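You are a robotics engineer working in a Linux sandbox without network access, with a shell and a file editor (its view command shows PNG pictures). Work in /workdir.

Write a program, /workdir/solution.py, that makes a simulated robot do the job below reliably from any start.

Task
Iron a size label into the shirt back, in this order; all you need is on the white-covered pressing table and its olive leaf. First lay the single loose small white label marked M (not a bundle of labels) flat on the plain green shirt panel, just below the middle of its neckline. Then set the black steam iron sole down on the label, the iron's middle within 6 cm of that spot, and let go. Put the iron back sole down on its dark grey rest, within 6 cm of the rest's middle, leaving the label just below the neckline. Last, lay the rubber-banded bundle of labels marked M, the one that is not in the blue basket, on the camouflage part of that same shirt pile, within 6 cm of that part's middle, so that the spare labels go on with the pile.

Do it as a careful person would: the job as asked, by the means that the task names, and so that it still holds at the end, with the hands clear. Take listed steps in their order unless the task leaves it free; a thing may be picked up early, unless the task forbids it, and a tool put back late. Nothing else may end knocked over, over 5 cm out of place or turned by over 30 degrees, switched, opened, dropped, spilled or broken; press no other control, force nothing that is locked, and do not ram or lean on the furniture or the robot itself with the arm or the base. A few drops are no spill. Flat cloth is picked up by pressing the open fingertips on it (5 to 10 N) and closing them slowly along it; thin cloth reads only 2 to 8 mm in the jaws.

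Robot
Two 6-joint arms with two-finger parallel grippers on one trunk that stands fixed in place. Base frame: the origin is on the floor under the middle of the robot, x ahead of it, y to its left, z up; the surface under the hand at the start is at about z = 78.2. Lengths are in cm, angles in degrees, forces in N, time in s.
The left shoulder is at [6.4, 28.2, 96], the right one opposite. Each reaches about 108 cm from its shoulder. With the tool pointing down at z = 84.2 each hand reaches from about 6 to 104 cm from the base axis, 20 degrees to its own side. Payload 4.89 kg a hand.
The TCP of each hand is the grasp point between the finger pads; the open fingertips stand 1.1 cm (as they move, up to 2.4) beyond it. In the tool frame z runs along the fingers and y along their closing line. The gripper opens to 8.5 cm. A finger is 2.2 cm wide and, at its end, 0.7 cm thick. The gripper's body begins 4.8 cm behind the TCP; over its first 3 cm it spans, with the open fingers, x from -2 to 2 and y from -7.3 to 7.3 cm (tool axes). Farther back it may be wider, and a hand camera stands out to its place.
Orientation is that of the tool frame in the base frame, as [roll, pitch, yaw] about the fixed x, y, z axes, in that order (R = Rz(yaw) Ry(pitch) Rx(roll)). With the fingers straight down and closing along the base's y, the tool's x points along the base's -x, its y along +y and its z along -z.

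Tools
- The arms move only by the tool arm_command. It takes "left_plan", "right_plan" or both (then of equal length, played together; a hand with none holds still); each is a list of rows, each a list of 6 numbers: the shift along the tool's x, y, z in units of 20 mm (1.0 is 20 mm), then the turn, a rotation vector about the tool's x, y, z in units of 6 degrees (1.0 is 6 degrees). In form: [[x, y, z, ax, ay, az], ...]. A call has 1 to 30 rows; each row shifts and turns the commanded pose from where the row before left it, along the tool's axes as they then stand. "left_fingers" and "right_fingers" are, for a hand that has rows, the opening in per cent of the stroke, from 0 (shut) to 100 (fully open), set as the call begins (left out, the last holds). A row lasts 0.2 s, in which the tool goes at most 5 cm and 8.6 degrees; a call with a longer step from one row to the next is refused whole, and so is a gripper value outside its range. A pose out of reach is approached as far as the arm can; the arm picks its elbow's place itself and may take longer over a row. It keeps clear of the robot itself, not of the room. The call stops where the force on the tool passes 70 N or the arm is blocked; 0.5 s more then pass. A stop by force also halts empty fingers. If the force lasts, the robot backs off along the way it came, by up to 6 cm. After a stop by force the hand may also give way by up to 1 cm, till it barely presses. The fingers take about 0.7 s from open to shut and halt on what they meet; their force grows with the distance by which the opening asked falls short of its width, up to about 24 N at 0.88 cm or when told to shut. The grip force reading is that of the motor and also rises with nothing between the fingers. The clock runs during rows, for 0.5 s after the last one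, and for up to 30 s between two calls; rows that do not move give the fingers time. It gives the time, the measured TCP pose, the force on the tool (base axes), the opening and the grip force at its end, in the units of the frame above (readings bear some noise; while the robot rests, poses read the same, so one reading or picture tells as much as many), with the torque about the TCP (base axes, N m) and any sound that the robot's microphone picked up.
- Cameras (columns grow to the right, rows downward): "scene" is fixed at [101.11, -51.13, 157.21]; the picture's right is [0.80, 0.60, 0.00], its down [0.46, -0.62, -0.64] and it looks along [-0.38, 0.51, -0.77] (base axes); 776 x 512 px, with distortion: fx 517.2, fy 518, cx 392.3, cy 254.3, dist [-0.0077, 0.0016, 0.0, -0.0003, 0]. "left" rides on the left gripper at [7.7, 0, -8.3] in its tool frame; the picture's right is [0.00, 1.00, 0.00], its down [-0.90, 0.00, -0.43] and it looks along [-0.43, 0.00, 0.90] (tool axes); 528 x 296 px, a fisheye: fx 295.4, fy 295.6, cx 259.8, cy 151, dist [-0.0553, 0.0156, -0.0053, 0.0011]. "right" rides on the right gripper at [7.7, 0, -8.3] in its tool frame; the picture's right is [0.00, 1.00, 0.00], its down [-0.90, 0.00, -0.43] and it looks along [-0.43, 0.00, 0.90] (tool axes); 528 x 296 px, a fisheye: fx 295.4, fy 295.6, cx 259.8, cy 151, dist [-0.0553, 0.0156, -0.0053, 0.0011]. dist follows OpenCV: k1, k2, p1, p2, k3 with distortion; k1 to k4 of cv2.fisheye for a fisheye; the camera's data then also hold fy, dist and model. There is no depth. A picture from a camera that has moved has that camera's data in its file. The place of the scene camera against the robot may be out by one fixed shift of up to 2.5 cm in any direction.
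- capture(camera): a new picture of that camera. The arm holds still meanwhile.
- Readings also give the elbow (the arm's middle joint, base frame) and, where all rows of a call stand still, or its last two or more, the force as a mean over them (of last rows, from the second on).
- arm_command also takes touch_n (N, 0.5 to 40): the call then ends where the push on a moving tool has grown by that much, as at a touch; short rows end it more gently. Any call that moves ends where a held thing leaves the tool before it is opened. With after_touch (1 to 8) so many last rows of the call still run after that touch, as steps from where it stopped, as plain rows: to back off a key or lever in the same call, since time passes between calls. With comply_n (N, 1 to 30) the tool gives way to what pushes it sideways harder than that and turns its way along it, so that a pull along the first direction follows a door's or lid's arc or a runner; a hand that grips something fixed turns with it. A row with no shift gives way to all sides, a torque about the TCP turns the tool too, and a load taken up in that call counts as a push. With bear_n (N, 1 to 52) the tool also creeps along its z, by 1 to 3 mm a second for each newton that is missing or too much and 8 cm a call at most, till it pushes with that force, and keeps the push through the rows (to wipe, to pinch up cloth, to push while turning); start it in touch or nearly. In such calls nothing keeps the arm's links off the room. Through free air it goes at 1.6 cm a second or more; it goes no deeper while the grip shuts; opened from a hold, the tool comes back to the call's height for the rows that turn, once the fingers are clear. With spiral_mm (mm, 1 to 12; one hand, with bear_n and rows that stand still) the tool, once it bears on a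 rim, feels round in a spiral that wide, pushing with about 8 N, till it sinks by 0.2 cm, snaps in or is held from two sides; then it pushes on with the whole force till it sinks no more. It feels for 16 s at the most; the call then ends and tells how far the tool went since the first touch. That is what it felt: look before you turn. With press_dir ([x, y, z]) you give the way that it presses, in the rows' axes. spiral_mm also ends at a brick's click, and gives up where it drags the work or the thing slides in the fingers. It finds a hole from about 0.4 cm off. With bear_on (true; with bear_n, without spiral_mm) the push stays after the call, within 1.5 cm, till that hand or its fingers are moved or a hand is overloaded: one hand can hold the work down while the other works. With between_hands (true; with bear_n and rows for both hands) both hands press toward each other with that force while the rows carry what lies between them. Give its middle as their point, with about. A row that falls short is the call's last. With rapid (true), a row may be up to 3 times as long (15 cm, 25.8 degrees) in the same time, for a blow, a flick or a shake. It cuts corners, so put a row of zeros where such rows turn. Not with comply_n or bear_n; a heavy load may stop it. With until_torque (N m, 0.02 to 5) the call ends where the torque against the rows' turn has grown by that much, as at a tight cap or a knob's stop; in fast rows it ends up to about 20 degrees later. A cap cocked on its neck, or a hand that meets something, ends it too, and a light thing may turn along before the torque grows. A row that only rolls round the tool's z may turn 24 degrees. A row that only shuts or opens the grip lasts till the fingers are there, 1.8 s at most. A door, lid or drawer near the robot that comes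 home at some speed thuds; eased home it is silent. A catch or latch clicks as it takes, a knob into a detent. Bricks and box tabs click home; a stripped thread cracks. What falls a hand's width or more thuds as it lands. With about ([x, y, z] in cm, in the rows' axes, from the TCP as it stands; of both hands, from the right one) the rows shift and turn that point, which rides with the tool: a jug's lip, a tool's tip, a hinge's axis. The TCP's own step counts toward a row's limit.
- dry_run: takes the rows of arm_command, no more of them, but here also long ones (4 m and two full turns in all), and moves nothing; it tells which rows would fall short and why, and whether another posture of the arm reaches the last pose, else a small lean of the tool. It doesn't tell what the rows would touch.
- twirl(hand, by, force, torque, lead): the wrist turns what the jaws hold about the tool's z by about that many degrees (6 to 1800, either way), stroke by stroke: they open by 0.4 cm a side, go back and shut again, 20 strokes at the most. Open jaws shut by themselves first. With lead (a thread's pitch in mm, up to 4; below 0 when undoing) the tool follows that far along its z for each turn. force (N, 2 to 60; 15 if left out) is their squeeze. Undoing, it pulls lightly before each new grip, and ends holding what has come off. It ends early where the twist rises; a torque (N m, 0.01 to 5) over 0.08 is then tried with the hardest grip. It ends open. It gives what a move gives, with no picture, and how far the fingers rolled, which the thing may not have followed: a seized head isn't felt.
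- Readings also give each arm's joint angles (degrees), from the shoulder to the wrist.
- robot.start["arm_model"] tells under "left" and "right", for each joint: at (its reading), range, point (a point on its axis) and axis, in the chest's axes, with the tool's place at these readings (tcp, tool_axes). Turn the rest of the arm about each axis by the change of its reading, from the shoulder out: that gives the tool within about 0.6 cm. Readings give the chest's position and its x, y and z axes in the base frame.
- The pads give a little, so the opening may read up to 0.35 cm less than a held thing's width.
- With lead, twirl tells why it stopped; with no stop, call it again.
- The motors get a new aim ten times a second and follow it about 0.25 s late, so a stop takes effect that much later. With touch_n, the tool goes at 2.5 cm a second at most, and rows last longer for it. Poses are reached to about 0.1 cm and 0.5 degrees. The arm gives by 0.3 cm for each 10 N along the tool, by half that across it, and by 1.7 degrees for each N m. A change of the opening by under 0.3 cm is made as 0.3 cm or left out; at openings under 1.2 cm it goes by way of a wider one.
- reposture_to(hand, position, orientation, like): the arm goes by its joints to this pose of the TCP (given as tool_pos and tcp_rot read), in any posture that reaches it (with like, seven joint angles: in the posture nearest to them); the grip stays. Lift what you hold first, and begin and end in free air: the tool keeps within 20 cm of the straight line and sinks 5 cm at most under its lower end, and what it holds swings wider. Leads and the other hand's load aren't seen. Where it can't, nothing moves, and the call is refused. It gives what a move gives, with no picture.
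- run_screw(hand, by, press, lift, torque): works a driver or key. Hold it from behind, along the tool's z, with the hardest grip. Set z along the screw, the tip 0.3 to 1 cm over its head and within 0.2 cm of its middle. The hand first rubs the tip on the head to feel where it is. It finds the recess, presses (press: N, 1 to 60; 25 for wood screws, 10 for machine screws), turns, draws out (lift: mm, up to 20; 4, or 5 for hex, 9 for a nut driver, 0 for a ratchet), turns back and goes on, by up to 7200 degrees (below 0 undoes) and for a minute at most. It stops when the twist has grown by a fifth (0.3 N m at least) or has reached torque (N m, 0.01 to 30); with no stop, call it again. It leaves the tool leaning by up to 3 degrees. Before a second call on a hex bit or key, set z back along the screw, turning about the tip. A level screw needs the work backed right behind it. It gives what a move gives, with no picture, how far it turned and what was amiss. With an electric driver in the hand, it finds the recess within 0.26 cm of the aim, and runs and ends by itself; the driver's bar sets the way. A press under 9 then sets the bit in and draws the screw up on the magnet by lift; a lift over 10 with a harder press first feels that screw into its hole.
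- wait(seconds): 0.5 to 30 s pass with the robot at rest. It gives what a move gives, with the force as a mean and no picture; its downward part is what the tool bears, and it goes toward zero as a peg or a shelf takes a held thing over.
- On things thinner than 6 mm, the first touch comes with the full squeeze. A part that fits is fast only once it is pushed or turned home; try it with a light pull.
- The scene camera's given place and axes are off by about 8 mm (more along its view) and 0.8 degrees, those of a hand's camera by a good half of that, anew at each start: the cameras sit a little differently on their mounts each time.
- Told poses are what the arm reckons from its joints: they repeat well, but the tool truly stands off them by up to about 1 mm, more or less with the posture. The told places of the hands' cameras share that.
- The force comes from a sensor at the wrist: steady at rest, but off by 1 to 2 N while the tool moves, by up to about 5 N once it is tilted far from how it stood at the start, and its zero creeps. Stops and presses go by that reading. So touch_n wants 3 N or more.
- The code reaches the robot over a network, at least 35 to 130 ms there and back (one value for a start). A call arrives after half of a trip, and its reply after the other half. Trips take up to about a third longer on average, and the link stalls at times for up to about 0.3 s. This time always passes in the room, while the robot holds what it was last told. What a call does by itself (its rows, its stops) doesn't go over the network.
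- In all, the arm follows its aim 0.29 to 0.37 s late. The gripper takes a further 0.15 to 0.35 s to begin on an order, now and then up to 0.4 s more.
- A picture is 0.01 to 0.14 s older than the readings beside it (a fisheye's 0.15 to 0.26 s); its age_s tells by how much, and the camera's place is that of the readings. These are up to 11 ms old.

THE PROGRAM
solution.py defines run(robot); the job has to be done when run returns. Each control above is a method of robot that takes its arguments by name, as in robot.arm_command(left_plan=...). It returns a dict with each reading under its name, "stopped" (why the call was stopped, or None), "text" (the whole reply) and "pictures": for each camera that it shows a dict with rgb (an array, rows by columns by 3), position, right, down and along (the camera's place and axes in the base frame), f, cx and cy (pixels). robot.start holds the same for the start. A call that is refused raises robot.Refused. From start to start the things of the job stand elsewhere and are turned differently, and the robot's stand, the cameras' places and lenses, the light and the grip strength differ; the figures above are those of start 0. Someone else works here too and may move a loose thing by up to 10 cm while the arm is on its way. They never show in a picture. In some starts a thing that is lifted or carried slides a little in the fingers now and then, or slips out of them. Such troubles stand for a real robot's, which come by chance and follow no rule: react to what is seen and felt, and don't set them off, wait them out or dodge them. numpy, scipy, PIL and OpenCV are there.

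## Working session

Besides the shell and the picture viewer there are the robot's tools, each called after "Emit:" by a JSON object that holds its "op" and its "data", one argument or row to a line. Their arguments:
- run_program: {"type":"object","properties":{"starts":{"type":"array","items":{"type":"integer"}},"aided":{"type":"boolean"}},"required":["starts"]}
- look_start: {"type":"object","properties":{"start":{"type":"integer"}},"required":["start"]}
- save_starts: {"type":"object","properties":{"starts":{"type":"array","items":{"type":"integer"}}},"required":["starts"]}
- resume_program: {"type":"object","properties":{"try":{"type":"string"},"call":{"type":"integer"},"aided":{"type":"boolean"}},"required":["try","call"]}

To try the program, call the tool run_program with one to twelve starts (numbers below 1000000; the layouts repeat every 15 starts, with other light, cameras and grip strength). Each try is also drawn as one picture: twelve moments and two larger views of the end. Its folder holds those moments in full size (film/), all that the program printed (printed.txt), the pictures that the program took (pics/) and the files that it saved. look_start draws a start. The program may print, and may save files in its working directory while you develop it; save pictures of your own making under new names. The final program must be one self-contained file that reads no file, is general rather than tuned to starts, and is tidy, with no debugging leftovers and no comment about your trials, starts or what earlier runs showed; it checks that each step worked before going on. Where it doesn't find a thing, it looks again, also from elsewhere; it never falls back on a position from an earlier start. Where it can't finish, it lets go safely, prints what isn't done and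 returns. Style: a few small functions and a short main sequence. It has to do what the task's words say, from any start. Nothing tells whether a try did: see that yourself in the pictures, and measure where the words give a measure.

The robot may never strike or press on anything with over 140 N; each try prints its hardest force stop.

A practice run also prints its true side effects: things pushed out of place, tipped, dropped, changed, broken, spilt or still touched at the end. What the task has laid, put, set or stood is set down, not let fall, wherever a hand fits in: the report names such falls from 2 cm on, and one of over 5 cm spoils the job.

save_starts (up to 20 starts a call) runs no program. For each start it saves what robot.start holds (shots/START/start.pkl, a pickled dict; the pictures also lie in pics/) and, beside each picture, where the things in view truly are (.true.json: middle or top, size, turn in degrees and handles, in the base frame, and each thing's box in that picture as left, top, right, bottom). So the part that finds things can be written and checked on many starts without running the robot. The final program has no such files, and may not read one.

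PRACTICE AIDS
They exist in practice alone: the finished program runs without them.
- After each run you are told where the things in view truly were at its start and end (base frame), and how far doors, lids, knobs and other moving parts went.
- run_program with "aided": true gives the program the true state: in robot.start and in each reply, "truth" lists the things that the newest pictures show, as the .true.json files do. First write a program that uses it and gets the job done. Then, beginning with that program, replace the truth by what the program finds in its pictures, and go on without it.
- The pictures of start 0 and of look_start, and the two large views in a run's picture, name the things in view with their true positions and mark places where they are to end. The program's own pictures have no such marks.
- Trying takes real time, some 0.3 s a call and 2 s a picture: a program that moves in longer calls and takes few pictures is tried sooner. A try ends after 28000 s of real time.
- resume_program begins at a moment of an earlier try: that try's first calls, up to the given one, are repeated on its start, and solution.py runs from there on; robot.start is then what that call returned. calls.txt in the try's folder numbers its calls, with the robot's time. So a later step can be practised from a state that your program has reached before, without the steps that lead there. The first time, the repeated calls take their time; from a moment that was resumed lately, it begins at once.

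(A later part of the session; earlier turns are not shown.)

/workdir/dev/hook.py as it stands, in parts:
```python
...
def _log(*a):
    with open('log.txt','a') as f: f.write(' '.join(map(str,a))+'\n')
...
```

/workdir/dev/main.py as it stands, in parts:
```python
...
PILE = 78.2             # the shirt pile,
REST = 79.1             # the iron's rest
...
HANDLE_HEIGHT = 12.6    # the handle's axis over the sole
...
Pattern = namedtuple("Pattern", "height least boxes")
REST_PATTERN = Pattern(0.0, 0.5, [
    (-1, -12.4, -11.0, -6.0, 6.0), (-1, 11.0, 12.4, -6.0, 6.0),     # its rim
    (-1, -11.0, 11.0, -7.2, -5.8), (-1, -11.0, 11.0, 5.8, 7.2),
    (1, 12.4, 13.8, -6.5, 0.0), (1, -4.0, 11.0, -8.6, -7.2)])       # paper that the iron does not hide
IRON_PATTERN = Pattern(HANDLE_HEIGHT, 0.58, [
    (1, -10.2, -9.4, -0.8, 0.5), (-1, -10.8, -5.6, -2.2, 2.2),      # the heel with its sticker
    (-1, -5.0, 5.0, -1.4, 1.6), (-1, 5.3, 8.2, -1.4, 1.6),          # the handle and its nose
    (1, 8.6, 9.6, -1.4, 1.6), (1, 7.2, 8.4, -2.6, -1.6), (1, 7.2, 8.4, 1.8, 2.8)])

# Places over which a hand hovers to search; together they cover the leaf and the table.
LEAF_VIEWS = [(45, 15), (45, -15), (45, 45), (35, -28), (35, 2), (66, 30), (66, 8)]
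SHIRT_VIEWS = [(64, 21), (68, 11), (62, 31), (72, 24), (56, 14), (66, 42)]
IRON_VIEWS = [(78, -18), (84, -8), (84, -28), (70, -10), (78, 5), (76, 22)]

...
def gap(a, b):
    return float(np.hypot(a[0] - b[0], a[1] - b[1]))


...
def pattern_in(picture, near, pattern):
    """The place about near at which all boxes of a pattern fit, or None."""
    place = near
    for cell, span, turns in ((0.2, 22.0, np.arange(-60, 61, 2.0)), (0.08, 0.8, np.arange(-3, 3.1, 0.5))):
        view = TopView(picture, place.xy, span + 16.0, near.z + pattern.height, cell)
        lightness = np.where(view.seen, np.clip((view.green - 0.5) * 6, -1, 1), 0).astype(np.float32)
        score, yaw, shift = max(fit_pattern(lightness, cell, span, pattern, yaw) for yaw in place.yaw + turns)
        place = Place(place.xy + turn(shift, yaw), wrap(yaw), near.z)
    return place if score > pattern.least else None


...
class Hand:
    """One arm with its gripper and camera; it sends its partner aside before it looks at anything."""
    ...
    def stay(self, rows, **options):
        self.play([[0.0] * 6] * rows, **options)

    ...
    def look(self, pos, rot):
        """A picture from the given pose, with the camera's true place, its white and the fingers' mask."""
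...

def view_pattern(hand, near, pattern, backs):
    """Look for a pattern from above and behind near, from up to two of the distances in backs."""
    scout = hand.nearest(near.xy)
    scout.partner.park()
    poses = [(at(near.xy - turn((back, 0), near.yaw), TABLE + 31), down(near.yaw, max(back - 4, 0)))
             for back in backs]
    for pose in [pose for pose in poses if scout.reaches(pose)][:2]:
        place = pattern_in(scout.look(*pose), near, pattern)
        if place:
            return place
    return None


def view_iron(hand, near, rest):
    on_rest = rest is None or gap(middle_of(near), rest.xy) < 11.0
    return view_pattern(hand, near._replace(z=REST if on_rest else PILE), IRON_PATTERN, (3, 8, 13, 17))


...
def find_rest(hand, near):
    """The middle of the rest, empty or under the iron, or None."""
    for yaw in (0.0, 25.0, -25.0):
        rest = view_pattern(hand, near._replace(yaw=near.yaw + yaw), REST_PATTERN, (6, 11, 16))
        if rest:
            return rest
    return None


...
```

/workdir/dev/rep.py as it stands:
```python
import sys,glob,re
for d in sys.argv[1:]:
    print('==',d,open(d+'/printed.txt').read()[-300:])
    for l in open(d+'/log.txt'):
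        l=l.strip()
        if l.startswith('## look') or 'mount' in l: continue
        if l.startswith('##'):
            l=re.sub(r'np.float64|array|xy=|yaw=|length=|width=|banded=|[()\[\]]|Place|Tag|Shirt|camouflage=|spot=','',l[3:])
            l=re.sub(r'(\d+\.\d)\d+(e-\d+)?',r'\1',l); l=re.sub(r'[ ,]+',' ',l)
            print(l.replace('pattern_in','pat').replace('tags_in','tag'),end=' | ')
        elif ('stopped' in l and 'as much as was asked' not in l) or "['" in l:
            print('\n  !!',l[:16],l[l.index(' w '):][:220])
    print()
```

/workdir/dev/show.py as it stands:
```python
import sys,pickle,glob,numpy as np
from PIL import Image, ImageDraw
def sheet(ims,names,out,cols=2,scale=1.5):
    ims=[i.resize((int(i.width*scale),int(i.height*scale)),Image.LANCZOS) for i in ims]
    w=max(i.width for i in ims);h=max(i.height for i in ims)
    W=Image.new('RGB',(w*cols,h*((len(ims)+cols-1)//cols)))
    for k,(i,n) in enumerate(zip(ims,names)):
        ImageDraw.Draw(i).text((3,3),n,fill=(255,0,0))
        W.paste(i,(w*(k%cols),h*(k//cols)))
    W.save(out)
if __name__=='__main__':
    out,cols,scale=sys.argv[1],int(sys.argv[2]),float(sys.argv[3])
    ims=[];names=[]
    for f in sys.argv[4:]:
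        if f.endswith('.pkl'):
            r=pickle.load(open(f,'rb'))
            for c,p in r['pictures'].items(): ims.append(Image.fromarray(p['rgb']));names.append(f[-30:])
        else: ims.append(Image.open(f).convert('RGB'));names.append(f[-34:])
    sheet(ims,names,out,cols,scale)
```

```bash
cd /workdir && python3 - <<'E'
s=open('dev/main.py').read()
def rep(a,b):
    global s
    assert s.count(a)==1,(s.count(a),a)
    s=s.replace(a,b)
rep('IRON_PATTERN = Pattern(HANDLE_HEIGHT, 0.58, [','IRON_PATTERN = Pattern(HANDLE_HEIGHT, 0.68, [')
rep('''(1, 7.2, 8.4, 1.8, 2.8)])
''','''(1, 7.2, 8.4, 1.8, 2.8)])
HEEL_PATTERN = Pattern(HANDLE_HEIGHT, 0.8, [                        # for an iron on dark ground:
    (1, -10.4, -9.4, -1.0, 0.6), (-1, -5.0, 8.0, 0.4, 1.4),         # the sticker and the handle
    (-1, -11.0, -10.6, -1.1, 0.7), (-1, -9.2, -8.8, -1.1, 0.7),     # the sticker's dark surround
    (-1, -10.5, -9.3, -1.6, -1.2), (-1, -10.5, -9.3, 0.8, 1.2)])
''')
rep('''def view_pattern(hand, near, pattern, backs):
    """Look for a pattern from above''','''def view_pattern(hand, near, patterns, backs):
    """Look for one of the patterns from above''')
rep('''        place = pattern_in(scout.look(*pose), near, pattern)
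        if place:
            return place
''','''        picture = scout.look(*pose)
        for pattern in patterns:
            place = pattern_in(picture, near, pattern)
            if place:
                return place
''')
rep('''    return view_pattern(hand, near._replace(z=REST if on_rest else PILE), IRON_PATTERN, (3, 8, 13, 17))
''','''    near = near._replace(z=REST if on_rest else PILE)
    return view_pattern(hand, near, (IRON_PATTERN, HEEL_PATTERN), (3, 8, 13, 17))
''')
rep('''yaw=near.yaw + yaw), REST_PATTERN, (6''','''yaw=near.yaw + yaw), [REST_PATTERN], (6''')
rep('np.arange(-3, 3.1, 0.5)','np.arange(-5, 5.1, 0.5)')
open('dev/main.py','w').write(s)
E
cat > dev/inject.py <<'E'

# ---- injected drops
import sys as _sys
_plan={'carry_label':[(1,0.5),(1,0.65)],'carry_iron':[(1,0.2),None,(2,0.97),None],'carry_bundle':[(2,0.45)]}
_st={'name':None,'n':0,'job':None}
def _inj(name):
    f=globals()[name]
    def g(*a):
        _st.update(name=name,n=0,job=_plan[name].pop(0) if _plan[name] else None)
        try: return f(*a)
        finally: _st['job']=None
    globals()[name]=g
for _name in _plan: _inj(_name)
_mv=Hand.move
def _m(s,pos,rot=None,step=4.0,**o):
    if _st['job'] and s.opening<3.5 and gap(pos,s.pos)>4:
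        _st['n']+=1
        if _st['n']==_st['job'][0]:
            fr=_st['job'][1]; _st['job']=None
            r=s.rot if rot is None else s.rot*Rotation.from_rotvec(fr*(s.rot.inv()*rot).as_rotvec())
            _mv(s,s.pos+fr*(pos-s.pos),r,step)
            keep={'carry_label':0,'carry_iron':0,'carry_bundle':2.0}[_st['name']]
            s.stay(5,opening={'carry_label':5,'carry_iron':8,'carry_bundle':5}[_st['name']]); _log('## DROP',_st['name'],s.pos)
            s.opening=keep; s.stopped='drop'; return False
    return _mv(s,pos,rot,step,**o)
Hand.move=_m
E
cat dev/main.py dev/hook.py dev/inject.py > solution.py; awk 'length>120' dev/main.py
```

```text
(no output)
```

Emit:
{"op": "run_program", "data": {
  "starts": [108,109,112]
}}

```text
start 108: the program ran to its end; ended at 381 s after 267 calls; force stops 0; side effects: panel was pushed out of place; picture: runs/019_start108/film.png
truly, at the start (base frame, cm): size label middle [38.0, 5.0, 78.0], its own corners [[35.0, 6.2, 78.0], [38.9, 1.9, 78.0], [41.0, 3.8, 78.0], [37.1, 8.1, 78.0]], 100% lying open; panel neck area top [80.0, 16.3, 78.0], turned -90.0 degrees; steam iron middle [81.2, -26.0, 86.3], turned 17.0 degrees; pressing table top [96.0, 30.0, 78.0], turned -90.0 degrees; iron rest middle [81.6, -25.6, 78.6], turned -82.0 degrees; rubber-banded label bundle middle [42.1, -7.9, 78.8], turned -13.0 degrees; iron heat dial middle [78.7, -22.6, 87.1], turned to 180.0 degrees (shut 0.0, open 240.0); steam button middle [83.5, -19.6, 91.8], slid to -0.0 (shut 0.0, open 0.4); loose paper leaf middle [82.6, -26.5, 78.1], its own corners [[67.4, -18.7, 78.1], [68.6, -36.3, 78.1], [97.7, -34.3, 78.1], [96.6, -16.8, 78.2]], 100% lying open; loose paper leaf middle [82.6, -25.9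, 78.1], its own corners [[67.6, -17.2, 78.1], [68.4, -35.9, 78.0], [97.6, -34.7, 78.1], [96.8, -15.9, 78.1]], 100% lying open; loose paper leaf middle [82.6, -25.3, 78.0], its own corners [[67.3, -16.4, 78.1], [68.8, -36.4, 78.0], [97.9, -34.2, 78.0], [96.4, -14.3, 78.0]], 100% lying open; loose paper leaf middle [82.6, -24.8, 78.0], its own corners [[67.4, -15.1, 78.0], [68.6, -36.1, 78.0], [97.8, -34.5, 78.0], [96.6, -13.5, 78.0]], 100% lying open; shirt back panel middle [59.0, 15.9, 78.3], its own corners [[49.4, 44.8, 78.3], [50.0, -12.5, 78.2], [53.8, -10.6, 78.4], [61.1, 32.0, 78.5]], 57% lying open; shirt back panel middle [67.3, 16.8, 78.2], its own corners [[48.4, 44.3, 78.2], [49.9, -11.2, 78.2], [84.6, -8.8, 78.2], [77.6, 36.3, 78.3]], 100% lying open; shirt back panel middle [67.7, 17.7, 78.0], its own corners [[47.9, 46.2, 78.0], [50.4, -12.3, 78.0], [85.4, -8.6, 78.0], [82.6, 46.3, 78.0]], 100% lying open; shirt back panel middle [67.9, 16.1, 78.1], its own corners [[49.2, 45.6, 78.1], [50.1, -14.2, 78.0], [85.5, -11.1, 78.0], [83.1, 44.2, 78.1]], 100% lying open
truly, at the end (base frame, cm): size label middle [81.9, 20.2, 78.3], its own corners [[83.7, 17.6, 78.3], [82.7, 23.2, 78.3], [80.4, 23.0, 78.3], [80.9, 17.3, 78.3]], 100% lying open; panel neck area top [80.0, 16.3, 78.0], turned -90.0 degrees; steam iron middle [80.8, -26.3, 86.3], turned 5.0 degrees; pressing table top [96.0, 30.0, 78.0], turned -90.0 degrees; iron rest middle [81.7, -24.8, 78.6], turned -85.0 degrees; rubber-banded label bundle middle [42.1, -7.9, 78.8], turned -13.0 degrees; looped cloth scrap middle [61.0, 58.7, 78.5]; bundle ticket middle [61.6, 61.9, 78.0], its own corners [[58.1, 63.5, 78.0], [59.1, 59.0, 78.0], [65.1, 60.4, 78.0], [64.1, 64.9, 78.0]], 100% lying open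; uncut label strip middle [53.0, -59.2, 75.0], its own corners [[22.2, -57.0, 75.0], [22.3, -62.8, 75.0], [83.9, -61.3, 75.0], [83.8, -55.5, 75.0]], 100% lying open; iron cord middle [48.0, -74.5, 77.3]
truly, parts that move: iron heat dial turns from 0 (shut) to 240 (open) degrees: 180 at the start, 180 to 180 on the way, 180 at the end; steam button slides from 0 (shut) to 4 (open) mm: -0 at the start, -0 to -0 on the way, -0 at the end; binder clip handle turns from 0 (shut) to 36 (open) degrees: -0 at the start, -0 to -0 on the way, -0 at the end; lighter trigger slides from 0 (shut) to 5 (open) mm: -0 at the start, -0 to -0 on the way, -0 at the end
Not done: ironing the label in and laying the bundle (the shirt's neckline is not in sight)

start 109: the program ran to its end; ended at 148 s after 101 calls; force stops 0; side effects: panel was pushed out of place; picture: runs/019_start109/film.png
truly, at the start (base frame, cm): size label middle [43.0, 15.0, 78.0], its own corners [[40.0, 16.2, 78.0], [43.9, 11.9, 78.0], [46.0, 13.8, 78.0], [42.1, 18.1, 78.0]], 100% lying open; panel neck area top [85.0, 26.3, 78.0], turned -90.0 degrees; steam iron middle [86.2, -16.0, 86.3], turned 17.0 degrees; pressing table top [101.0, 40.0, 78.0], turned -90.0 degrees; iron rest middle [86.6, -15.6, 78.6], turned -82.0 degrees; rubber-banded label bundle middle [26.7, -2.8, 78.8], turned 111.0 degrees; shirt back panel middle [64.0, 25.9, 78.3], its own corners [[54.4, 54.8, 78.3], [55.0, -2.5, 78.2], [58.8, -0.6, 78.4], [66.1, 42.0, 78.5]], 57% lying open; shirt back panel middle [72.3, 26.8, 78.2], its own corners [[53.4, 54.3, 78.2], [54.9, -1.2, 78.2], [89.6, 1.2, 78.2], [82.6, 46.3, 78.3]], 100% lying open; shirt back panel middle [72.7, 27.7, 78.0], its own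 corners [[52.9, 56.2, 78.0], [55.4, -2.3, 78.0], [90.4, 1.4, 78.0], [87.6, 56.3, 78.0]], 100% lying open; shirt back panel middle [72.9, 26.1, 78.1], its own corners [[54.2, 55.6, 78.1], [55.1, -4.2, 78.0], [90.5, -1.1, 78.0], [88.1, 54.2, 78.1]], 100% lying open; iron heat dial middle [83.7, -12.6, 87.1], turned to 180.0 degrees (shut 0.0, open 240.0); steam button middle [88.5, -9.6, 91.8], slid to -0.0 (shut 0.0, open 0.4); uncut label strip middle [61.6, -35.8, 75.0], its own corners [[31.5, -28.5, 75.0], [30.7, -34.3, 75.0], [91.7, -43.1, 75.0], [92.5, -37.3, 75.0]], 100% lying open; loose paper leaf middle [87.6, -16.5, 78.1], its own corners [[72.4, -8.7, 78.1], [73.6, -26.3, 78.1], [102.7, -24.3, 78.1], [101.6, -6.8, 78.2]], 100% lying open; loose paper leaf middle [87.6, -15.9, 78.1], its own corners [[72.6, -7.2, 78.1], [73.4, -25.9, 78.0], [102.6, -24.7, 78.1], [101.8, -5.9, 78.1]], 100% lying open; loose paper leaf middle [87.6, -15.3, 78.0], its own corners [[72.3, -6.4, 78.1], [73.8, -26.4, 78.0], [102.9, -24.2, 78.0], [101.4, -4.3, 78.0]], 100% lying open
truly, at the end (base frame, cm): panel neck area top [85.0, 26.3, 78.0], turned -90.0 degrees; steam iron middle [86.2, -16.0, 86.3], turned 17.0 degrees; pressing table top [101.0, 40.0, 78.0], turned -90.0 degrees; iron rest middle [86.6, -15.6, 78.6], turned -82.0 degrees; rubber-banded label bundle middle [26.7, -2.8, 78.8], turned 111.0 degrees; iron cord middle [52.9, -66.4, 77.5]; iron plug middle [53.0, -87.7, 97.0], turned 180.0 degrees; looped cloth scrap middle [66.0, 68.7, 78.5]; iron mains switch middle [64.0, -87.3, 96.9], turned to 14.0 degrees (shut -14.0, open 14.0); uncut label strip middle [61.6, -35.8, 75.0], its own corners [[31.5, -28.5, 75.0], [30.7, -34.3, 75.0], [91.7, -43.1,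 75.0], [92.5, -37.3, 75.0]], 100% lying open; bundle ticket middle [66.6, 71.9, 78.0], its own corners [[63.1, 73.5, 78.0], [64.1, 69.0, 78.0], [70.1, 70.4, 78.0], [69.1, 74.9, 78.0]], 100% lying open
truly, parts that move: iron heat dial turns from 0 (shut) to 240 (open) degrees: 180 at the start, 180 to 180 on the way, 180 at the end; steam button slides from 0 (shut) to 4 (open) mm: -0 at the start, -0 to -0 on the way, -0 at the end; iron mains switch turns from -14 (shut) to 14 (open) degrees: 14 at the start, 14 to 14 on the way, 14 at the end; binder clip handle turns from 0 (shut) to 36 (open) degrees: -0 at the start, -0 to -0 on the way, -0 at the end
Not done: ironing the label in and laying the bundle (the label is not in sight or not in reach)

start 112: the program ran to its end; ended at 118 s after 77 calls; force stops 0; side effects: panel was pushed out of place; picture: runs/019_start112/film.png
truly, at the start (base frame, cm): size label middle [38.0, 10.0, 78.0], its own corners [[35.0, 11.2, 78.0], [38.9, 6.9, 78.0], [41.0, 8.8, 78.0], [37.1, 13.1, 78.0]], 100% lying open; panel neck area top [80.0, 21.3, 78.0], turned -90.0 degrees; steam iron middle [81.2, -21.0, 86.3], turned 17.0 degrees; pressing table top [96.0, 35.0, 78.0], turned -90.0 degrees; iron rest middle [81.6, -20.6, 78.6], turned -82.0 degrees; rubber-banded label bundle middle [45.1, -15.4, 78.8], turned -177.0 degrees; iron heat dial middle [78.7, -17.6, 87.1], turned to 180.0 degrees (shut 0.0, open 240.0); steam button middle [83.5, -14.6, 91.8], slid to -0.0 (shut 0.0, open 0.4); shirt back panel middle [59.0, 20.9, 78.3], its own corners [[49.4, 49.8, 78.3], [50.0, -7.5, 78.2], [53.8, -5.6, 78.4], [61.1, 37.0, 78.5]], 57% lying open; shirt back panel middle [67.3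, 21.8, 78.2], its own corners [[48.4, 49.3, 78.2], [49.9, -6.2, 78.2], [84.6, -3.8, 78.2], [77.6, 41.3, 78.3]], 100% lying open; shirt back panel middle [67.7, 22.7, 78.0], its own corners [[47.9, 51.2, 78.0], [50.4, -7.3, 78.0], [85.4, -3.6, 78.0], [82.6, 51.3, 78.0]], 100% lying open; shirt back panel middle [67.9, 21.1, 78.1], its own corners [[49.2, 50.6, 78.1], [50.1, -9.2, 78.0], [85.5, -6.1, 78.0], [83.1, 49.2, 78.1]], 100% lying open; loose paper leaf middle [82.6, -20.3, 78.0], its own corners [[67.3, -11.4, 78.1], [68.8, -31.4, 78.0], [97.9, -29.2, 78.0], [96.4, -9.3, 78.0]], 100% lying open; loose paper leaf middle [82.6, -19.8, 78.0], its own corners [[67.4, -10.1, 78.0], [68.6, -31.1, 78.0], [97.8, -29.5, 78.0], [96.6, -8.5, 78.0]], 100% lying open; loose paper leaf middle [82.6, -20.9, 78.1], its own corners [[67.6, -12.2, 78.1], [68.4, -30.9, 78.0], [97.6, -29.7, 78.1], [96.8, -10.9, 78.1]], 100% lying open; loose paper leaf middle [82.6, -21.5, 78.1], its own corners [[67.4, -13.7, 78.1], [68.6, -31.3, 78.1], [97.7, -29.3, 78.1], [96.6, -11.8, 78.2]], 100% lying open
truly, at the end (base frame, cm): size label middle [79.3, 21.6, 81.8], its own corners [[81.0, 22.0, 82.0], [80.9, 20.9, 82.2], [78.9, 21.8, 83.6], [79.0, 22.9, 83.2]], 41% lying open; panel neck area top [80.0, 21.3, 78.0], turned -90.0 degrees; steam iron middle [81.2, -21.0, 86.3], turned 17.0 degrees; pressing table top [96.0, 35.0, 78.0], turned -90.0 degrees; iron rest middle [81.6, -20.6, 78.6], turned -82.0 degrees; rubber-banded label bundle middle [45.1, -15.4, 78.8], turned -177.0 degrees; looped cloth scrap middle [61.0, 63.7, 78.5]; bundle ticket middle [61.6, 66.9, 78.0], its own corners [[58.1, 68.5, 78.0], [59.1, 64.0, 78.0], [65.1, 65.4, 78.0], [64.1, 69.9, 78.0]], 100% lying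 open; iron cord middle [47.9, -71.4, 77.5]; uncut label strip middle [56.6, -40.8, 75.0], its own corners [[26.5, -33.5, 75.0], [25.7, -39.3, 75.0], [86.7, -48.1, 75.0], [87.5, -42.3, 75.0]], 100% lying open; iron plug middle [48.0, -92.7, 97.0], turned 180.0 degrees; iron mains switch middle [59.0, -92.3, 96.9], turned to 14.0 degrees (shut -14.0, open 14.0)
truly, parts that move: iron heat dial turns from 0 (shut) to 240 (open) degrees: 180 at the start, 180 to 180 on the way, 180 at the end; steam button slides from 0 (shut) to 4 (open) mm: -0 at the start, -0 to -0 on the way, -0 at the end; binder clip handle turns from 0 (shut) to 36 (open) degrees: -0 at the start, -0 to -0 on the way, -0 at the end; lighter trigger slides from 0 (shut) to 5 (open) mm: -0 at the start, -0 to -0 on the way, -0 at the end; split ring turns from -85 (shut) to 85 (open) degrees: -20.4 at the start, -20.4 to -20.4 on the way, -20.4 at the end; iron mains switch turns from -14 (shut) to 14 (open) degrees: 14 at the start, 14 to 14 on the way, 14 at the end
Not done: ironing the label in and laying the bundle (the label is not in sight or not in reach)
```

```bash
cd /workdir && python3 dev/rep.py runs/019_start108 | cut -c1-1900; awk '$1+0>18 && $1+0<62 || /DROP|tags_in/' runs/019_start112/log.txt | cut -c1-170 | grep -v ' 8.5 {}' | grep -v 'w 8\.' | head -32; python3 dev/show.py dev/s.png 3 0.9 runs/019_start1{08,09,12}/v04.pkl runs/019_start1{08,09,12}/v05.pkl runs/019_start1{08,09,12}/v06.pkl
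```

```text
== runs/019_start108 Not done: ironing the label in and laying the bundle (the shirt's neckline is not in sight)

shirt_in 80.5 17.5 1.9 59.9 13.3 | tag 38.1 5.1 -48.8 6.0 2.9 False | tag 37.9 5.0 -48.3 5.7 2.9 False | DROP carry_label 59.2 11.3 82.3 | carry_label 59.2 11.3 | tag  | tag  | tag  | tag 59.8 11.3 -66.8 3.5 3.3 False | tag 59.6 11.4 -68.7 3.6 3.3 False | DROP carry_label 73.1 15.3 82.5 | carry_label 73.1 15.3 | tag 73.9 14.9 30.6 3.8 2.6 False | carry_label 80.4 17.4 | tag  | tag  | tag  | tag  | tag 79.1 15.9 -38.6 3.2 2.7 False | tag 79.4 17.4 -28.0 4.7 3.6 False | tag 80.1 16.2 -70.1 4.7 2.7 False | tag 80.8 16.8 -70.1 4.7 2.5 False | tag 81.0 17.9 -69.9 5.2 2.8 False | pat 78.3 -23.7 17.5 z=79.1 | score 0.7 | pat 78.4 -23.5 16.5 z=79.1 | score 0.8 | least_lean 0 | 
  !! 218.2 r 5 None {  w 0.0 15.6 stopped in row 5 (right hand): the held thing left the tool; the commanded pose is now the measured one
DROP carry_iron 77.2 -16.7 94.5 | carry_iron 78.5 -16.4 14.2 z=78.2 | pat 77.1 -13.2 16.2 z=79.1 | score 0.8 | pat 77.1 -13.2 16.7 z=79.1 | score 0.8 | least_lean 0 | carry_iron 78.3 19.4 2.9 z=78.2 | pat 78.6 20.5 9.4 z=78.2 | score 0.8 | pat 80.8 -24.9 6.5 z=79.1 | score 0.9 | find_rest 80.8 -24.9 6.5 z=79.1 | least_lean 0 | DROP carry_iron 58.5 -24.4 94.0 | carry_iron 59.8 -24.5 -4.0 z=79.1 | pat 81.1 -24.9 5.0 z=79.1 | score 0.5 | find_rest 81.1 -24.9 5.0 z=79.1 | pat None | score 0.5 | pat 58.3 -23.6 2.4 z=78.2 | score 0.9 | least_lean 0 | carry_iron 78.3 -23.6 5.3 z=79.1 | pat 80.9 -25.0 7.0 z=79.1 | score 0.7 | find_rest 80.9 -25.0 7.0 z=79.1 | pat 78.4 -23.3 4.3 z=79.1 | score 0.8 | shirt_in None | shirt_in None | shirt_in None | shirt_in None | shirt_in None | shirt_in None | 
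## tags_in [Tag(xy=array([37.59, 10.01]), yaw=-47.29063415527344, length=5.946255207061768, width=2.9618232250213623, banded=False), Tag(xy=array([ 44.9 , -16.05]), yaw=4
## tags_in [Tag(xy=array([37.77,  9.8 ]), yaw=-47.38594436645508, length=5.958099365234375, width=2.9672746658325195, banded=False)]
20.9 l 5 0 {'bear_n': 7} [37.83, 9.75, 80.48] [-179.9, 0.1, -137.5] F [-12.5, 6.0, 44.9] T [0.14, 0.28, 0.03] w 0.16 40.9  
22.2 l 3 None {} [37.74, 9.8, 82.39] [-179.9, 0.1, -137.5] F [-0.4, -0.1, -0.3] T [0.03, -0.06, 0.01] w 0.16 42.1  
24.5 l 8 None {} [58.77, 16.28, 82.28] [-180.0, -0.4, -157.2] F [-0.5, 0.2, -0.5] T [-0.03, -0.09, 0.03] w 0.16 41.7  
27.2 l 5 5 {} [58.75, 16.27, 82.28] [-180.0, -0.4, -157.2] F [-0.6, 0.3, -0.3] T [-0.05, -0.1, 0.0] w 5.04 0.0  
## DROP carry_label [58.75 16.27 82.28]
28.3 l 2 None {} [58.75, 16.27, 87.32] [-180.0, -0.3, -157.2] F [0.0, -0.1, -0.7] T [0.01, 0.01, -0.01] w 5.04 0.0  
## tags_in []
## tags_in [Tag(xy=array([58.6, 16.4]), yaw=-66.03752326965332, length=3.655247211456299, width=2.964813470840454, banded=False)]
## tags_in [Tag(xy=array([59.12, 16.43]), yaw=-66.03756332397461, length=3.736475944519043, width=3.419687509536743, banded=False)]
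39.6 l 2 3.6 {} [59.09, 16.42, 81.64] [-180.0, 0.2, -156.0] F [-0.8, 0.2, 0.1] T [-0.03, -0.13, 0.0] w 3.59 0.1  
41.3 l 11 None {'touch_n': 4} [59.12, 16.42, 80.71] [179.9, 0.2, -156.0] F [-0.2, 0.3, 1.5] T [-0.01, -0.04, 0.01] w 3.59 0.0 stopped in row 6 (left hand): the force on t
42.6 l 3 None {'bear_n': 7} [59.13, 16.42, 80.66] [-180.0, 0.2, -156.0] F [-1.4, 0.8, 7.3] T [-0.01, -0.02, 0.02] w 3.64 0.4  
46.5 l 5 0 {'bear_n': 7} [59.17, 16.47, 80.76] [179.9, 0.4, -156.3] F [0.1, 2.1, 6.6] T [0.01, -0.05, 0.02] w 0.21 41.3  
47.8 l 3 None {} [59.14, 16.5, 82.4] [180.0, 0.3, -156.3] F [-0.1, 0.6, -0.3] T [-0.04, -0.04, 0.0] w 0.21 41.9  
49.5 l 5 None {} [72.51, 20.37, 82.35] [180.0, -0.3, -169.9] F [-1.1, -0.1, -0.3] T [-0.01, -0.15, 0.06] w 0.21 42.3  
52.1 l 5 5 {} [72.52, 20.36, 82.32] [179.9, -0.3, -169.8] F [-0.6, 0.0, 0.2] T [-0.01, -0.09, 0.01] w 4.99 0.1  
## DROP carry_label [72.52 20.36 82.32]
53.2 l 2 None {} [72.53, 20.36, 87.37] [179.9, -0.2, -169.8] F [0.2, 0.2, -0.4] T [-0.03, 0.0, -0.01] w 4.99 0.0  
## tags_in [Tag(xy=array([71.44, 21.83]), yaw=21.0374755859375, length=3.5955324172973633, width=3.0039350986480713, banded=False)]
58.7 l 9 3.6 {} [71.46, 21.82, 81.59] [-180.0, 0.1, 110.7] F [-0.3, 0.2, 0.8] T [-0.02, -0.03, 0.02] w 3.59 0.2  
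60.5 l 11 None {'touch_n': 4} [71.48, 21.81, 80.71] [-179.9, 0.1, 110.9] F [-0.5, 0.2, 1.9] T [-0.03, -0.03, 0.01] w 3.59 0.5 stopped in row 6 (left hand): the force on t
61.7 l 3 None {'bear_n': 7} [71.48, 21.81, 80.66] [180.0, 0.1, 110.9] F [-0.9, 0.5, 6.1] T [-0.06, 0.04, 0.01] w 3.59 0.3  
## tags_in []
## tags_in []
## tags_in []
## tags_in []
## tags_in []
## tags_in []
## tags_in []
## tags_in []
```

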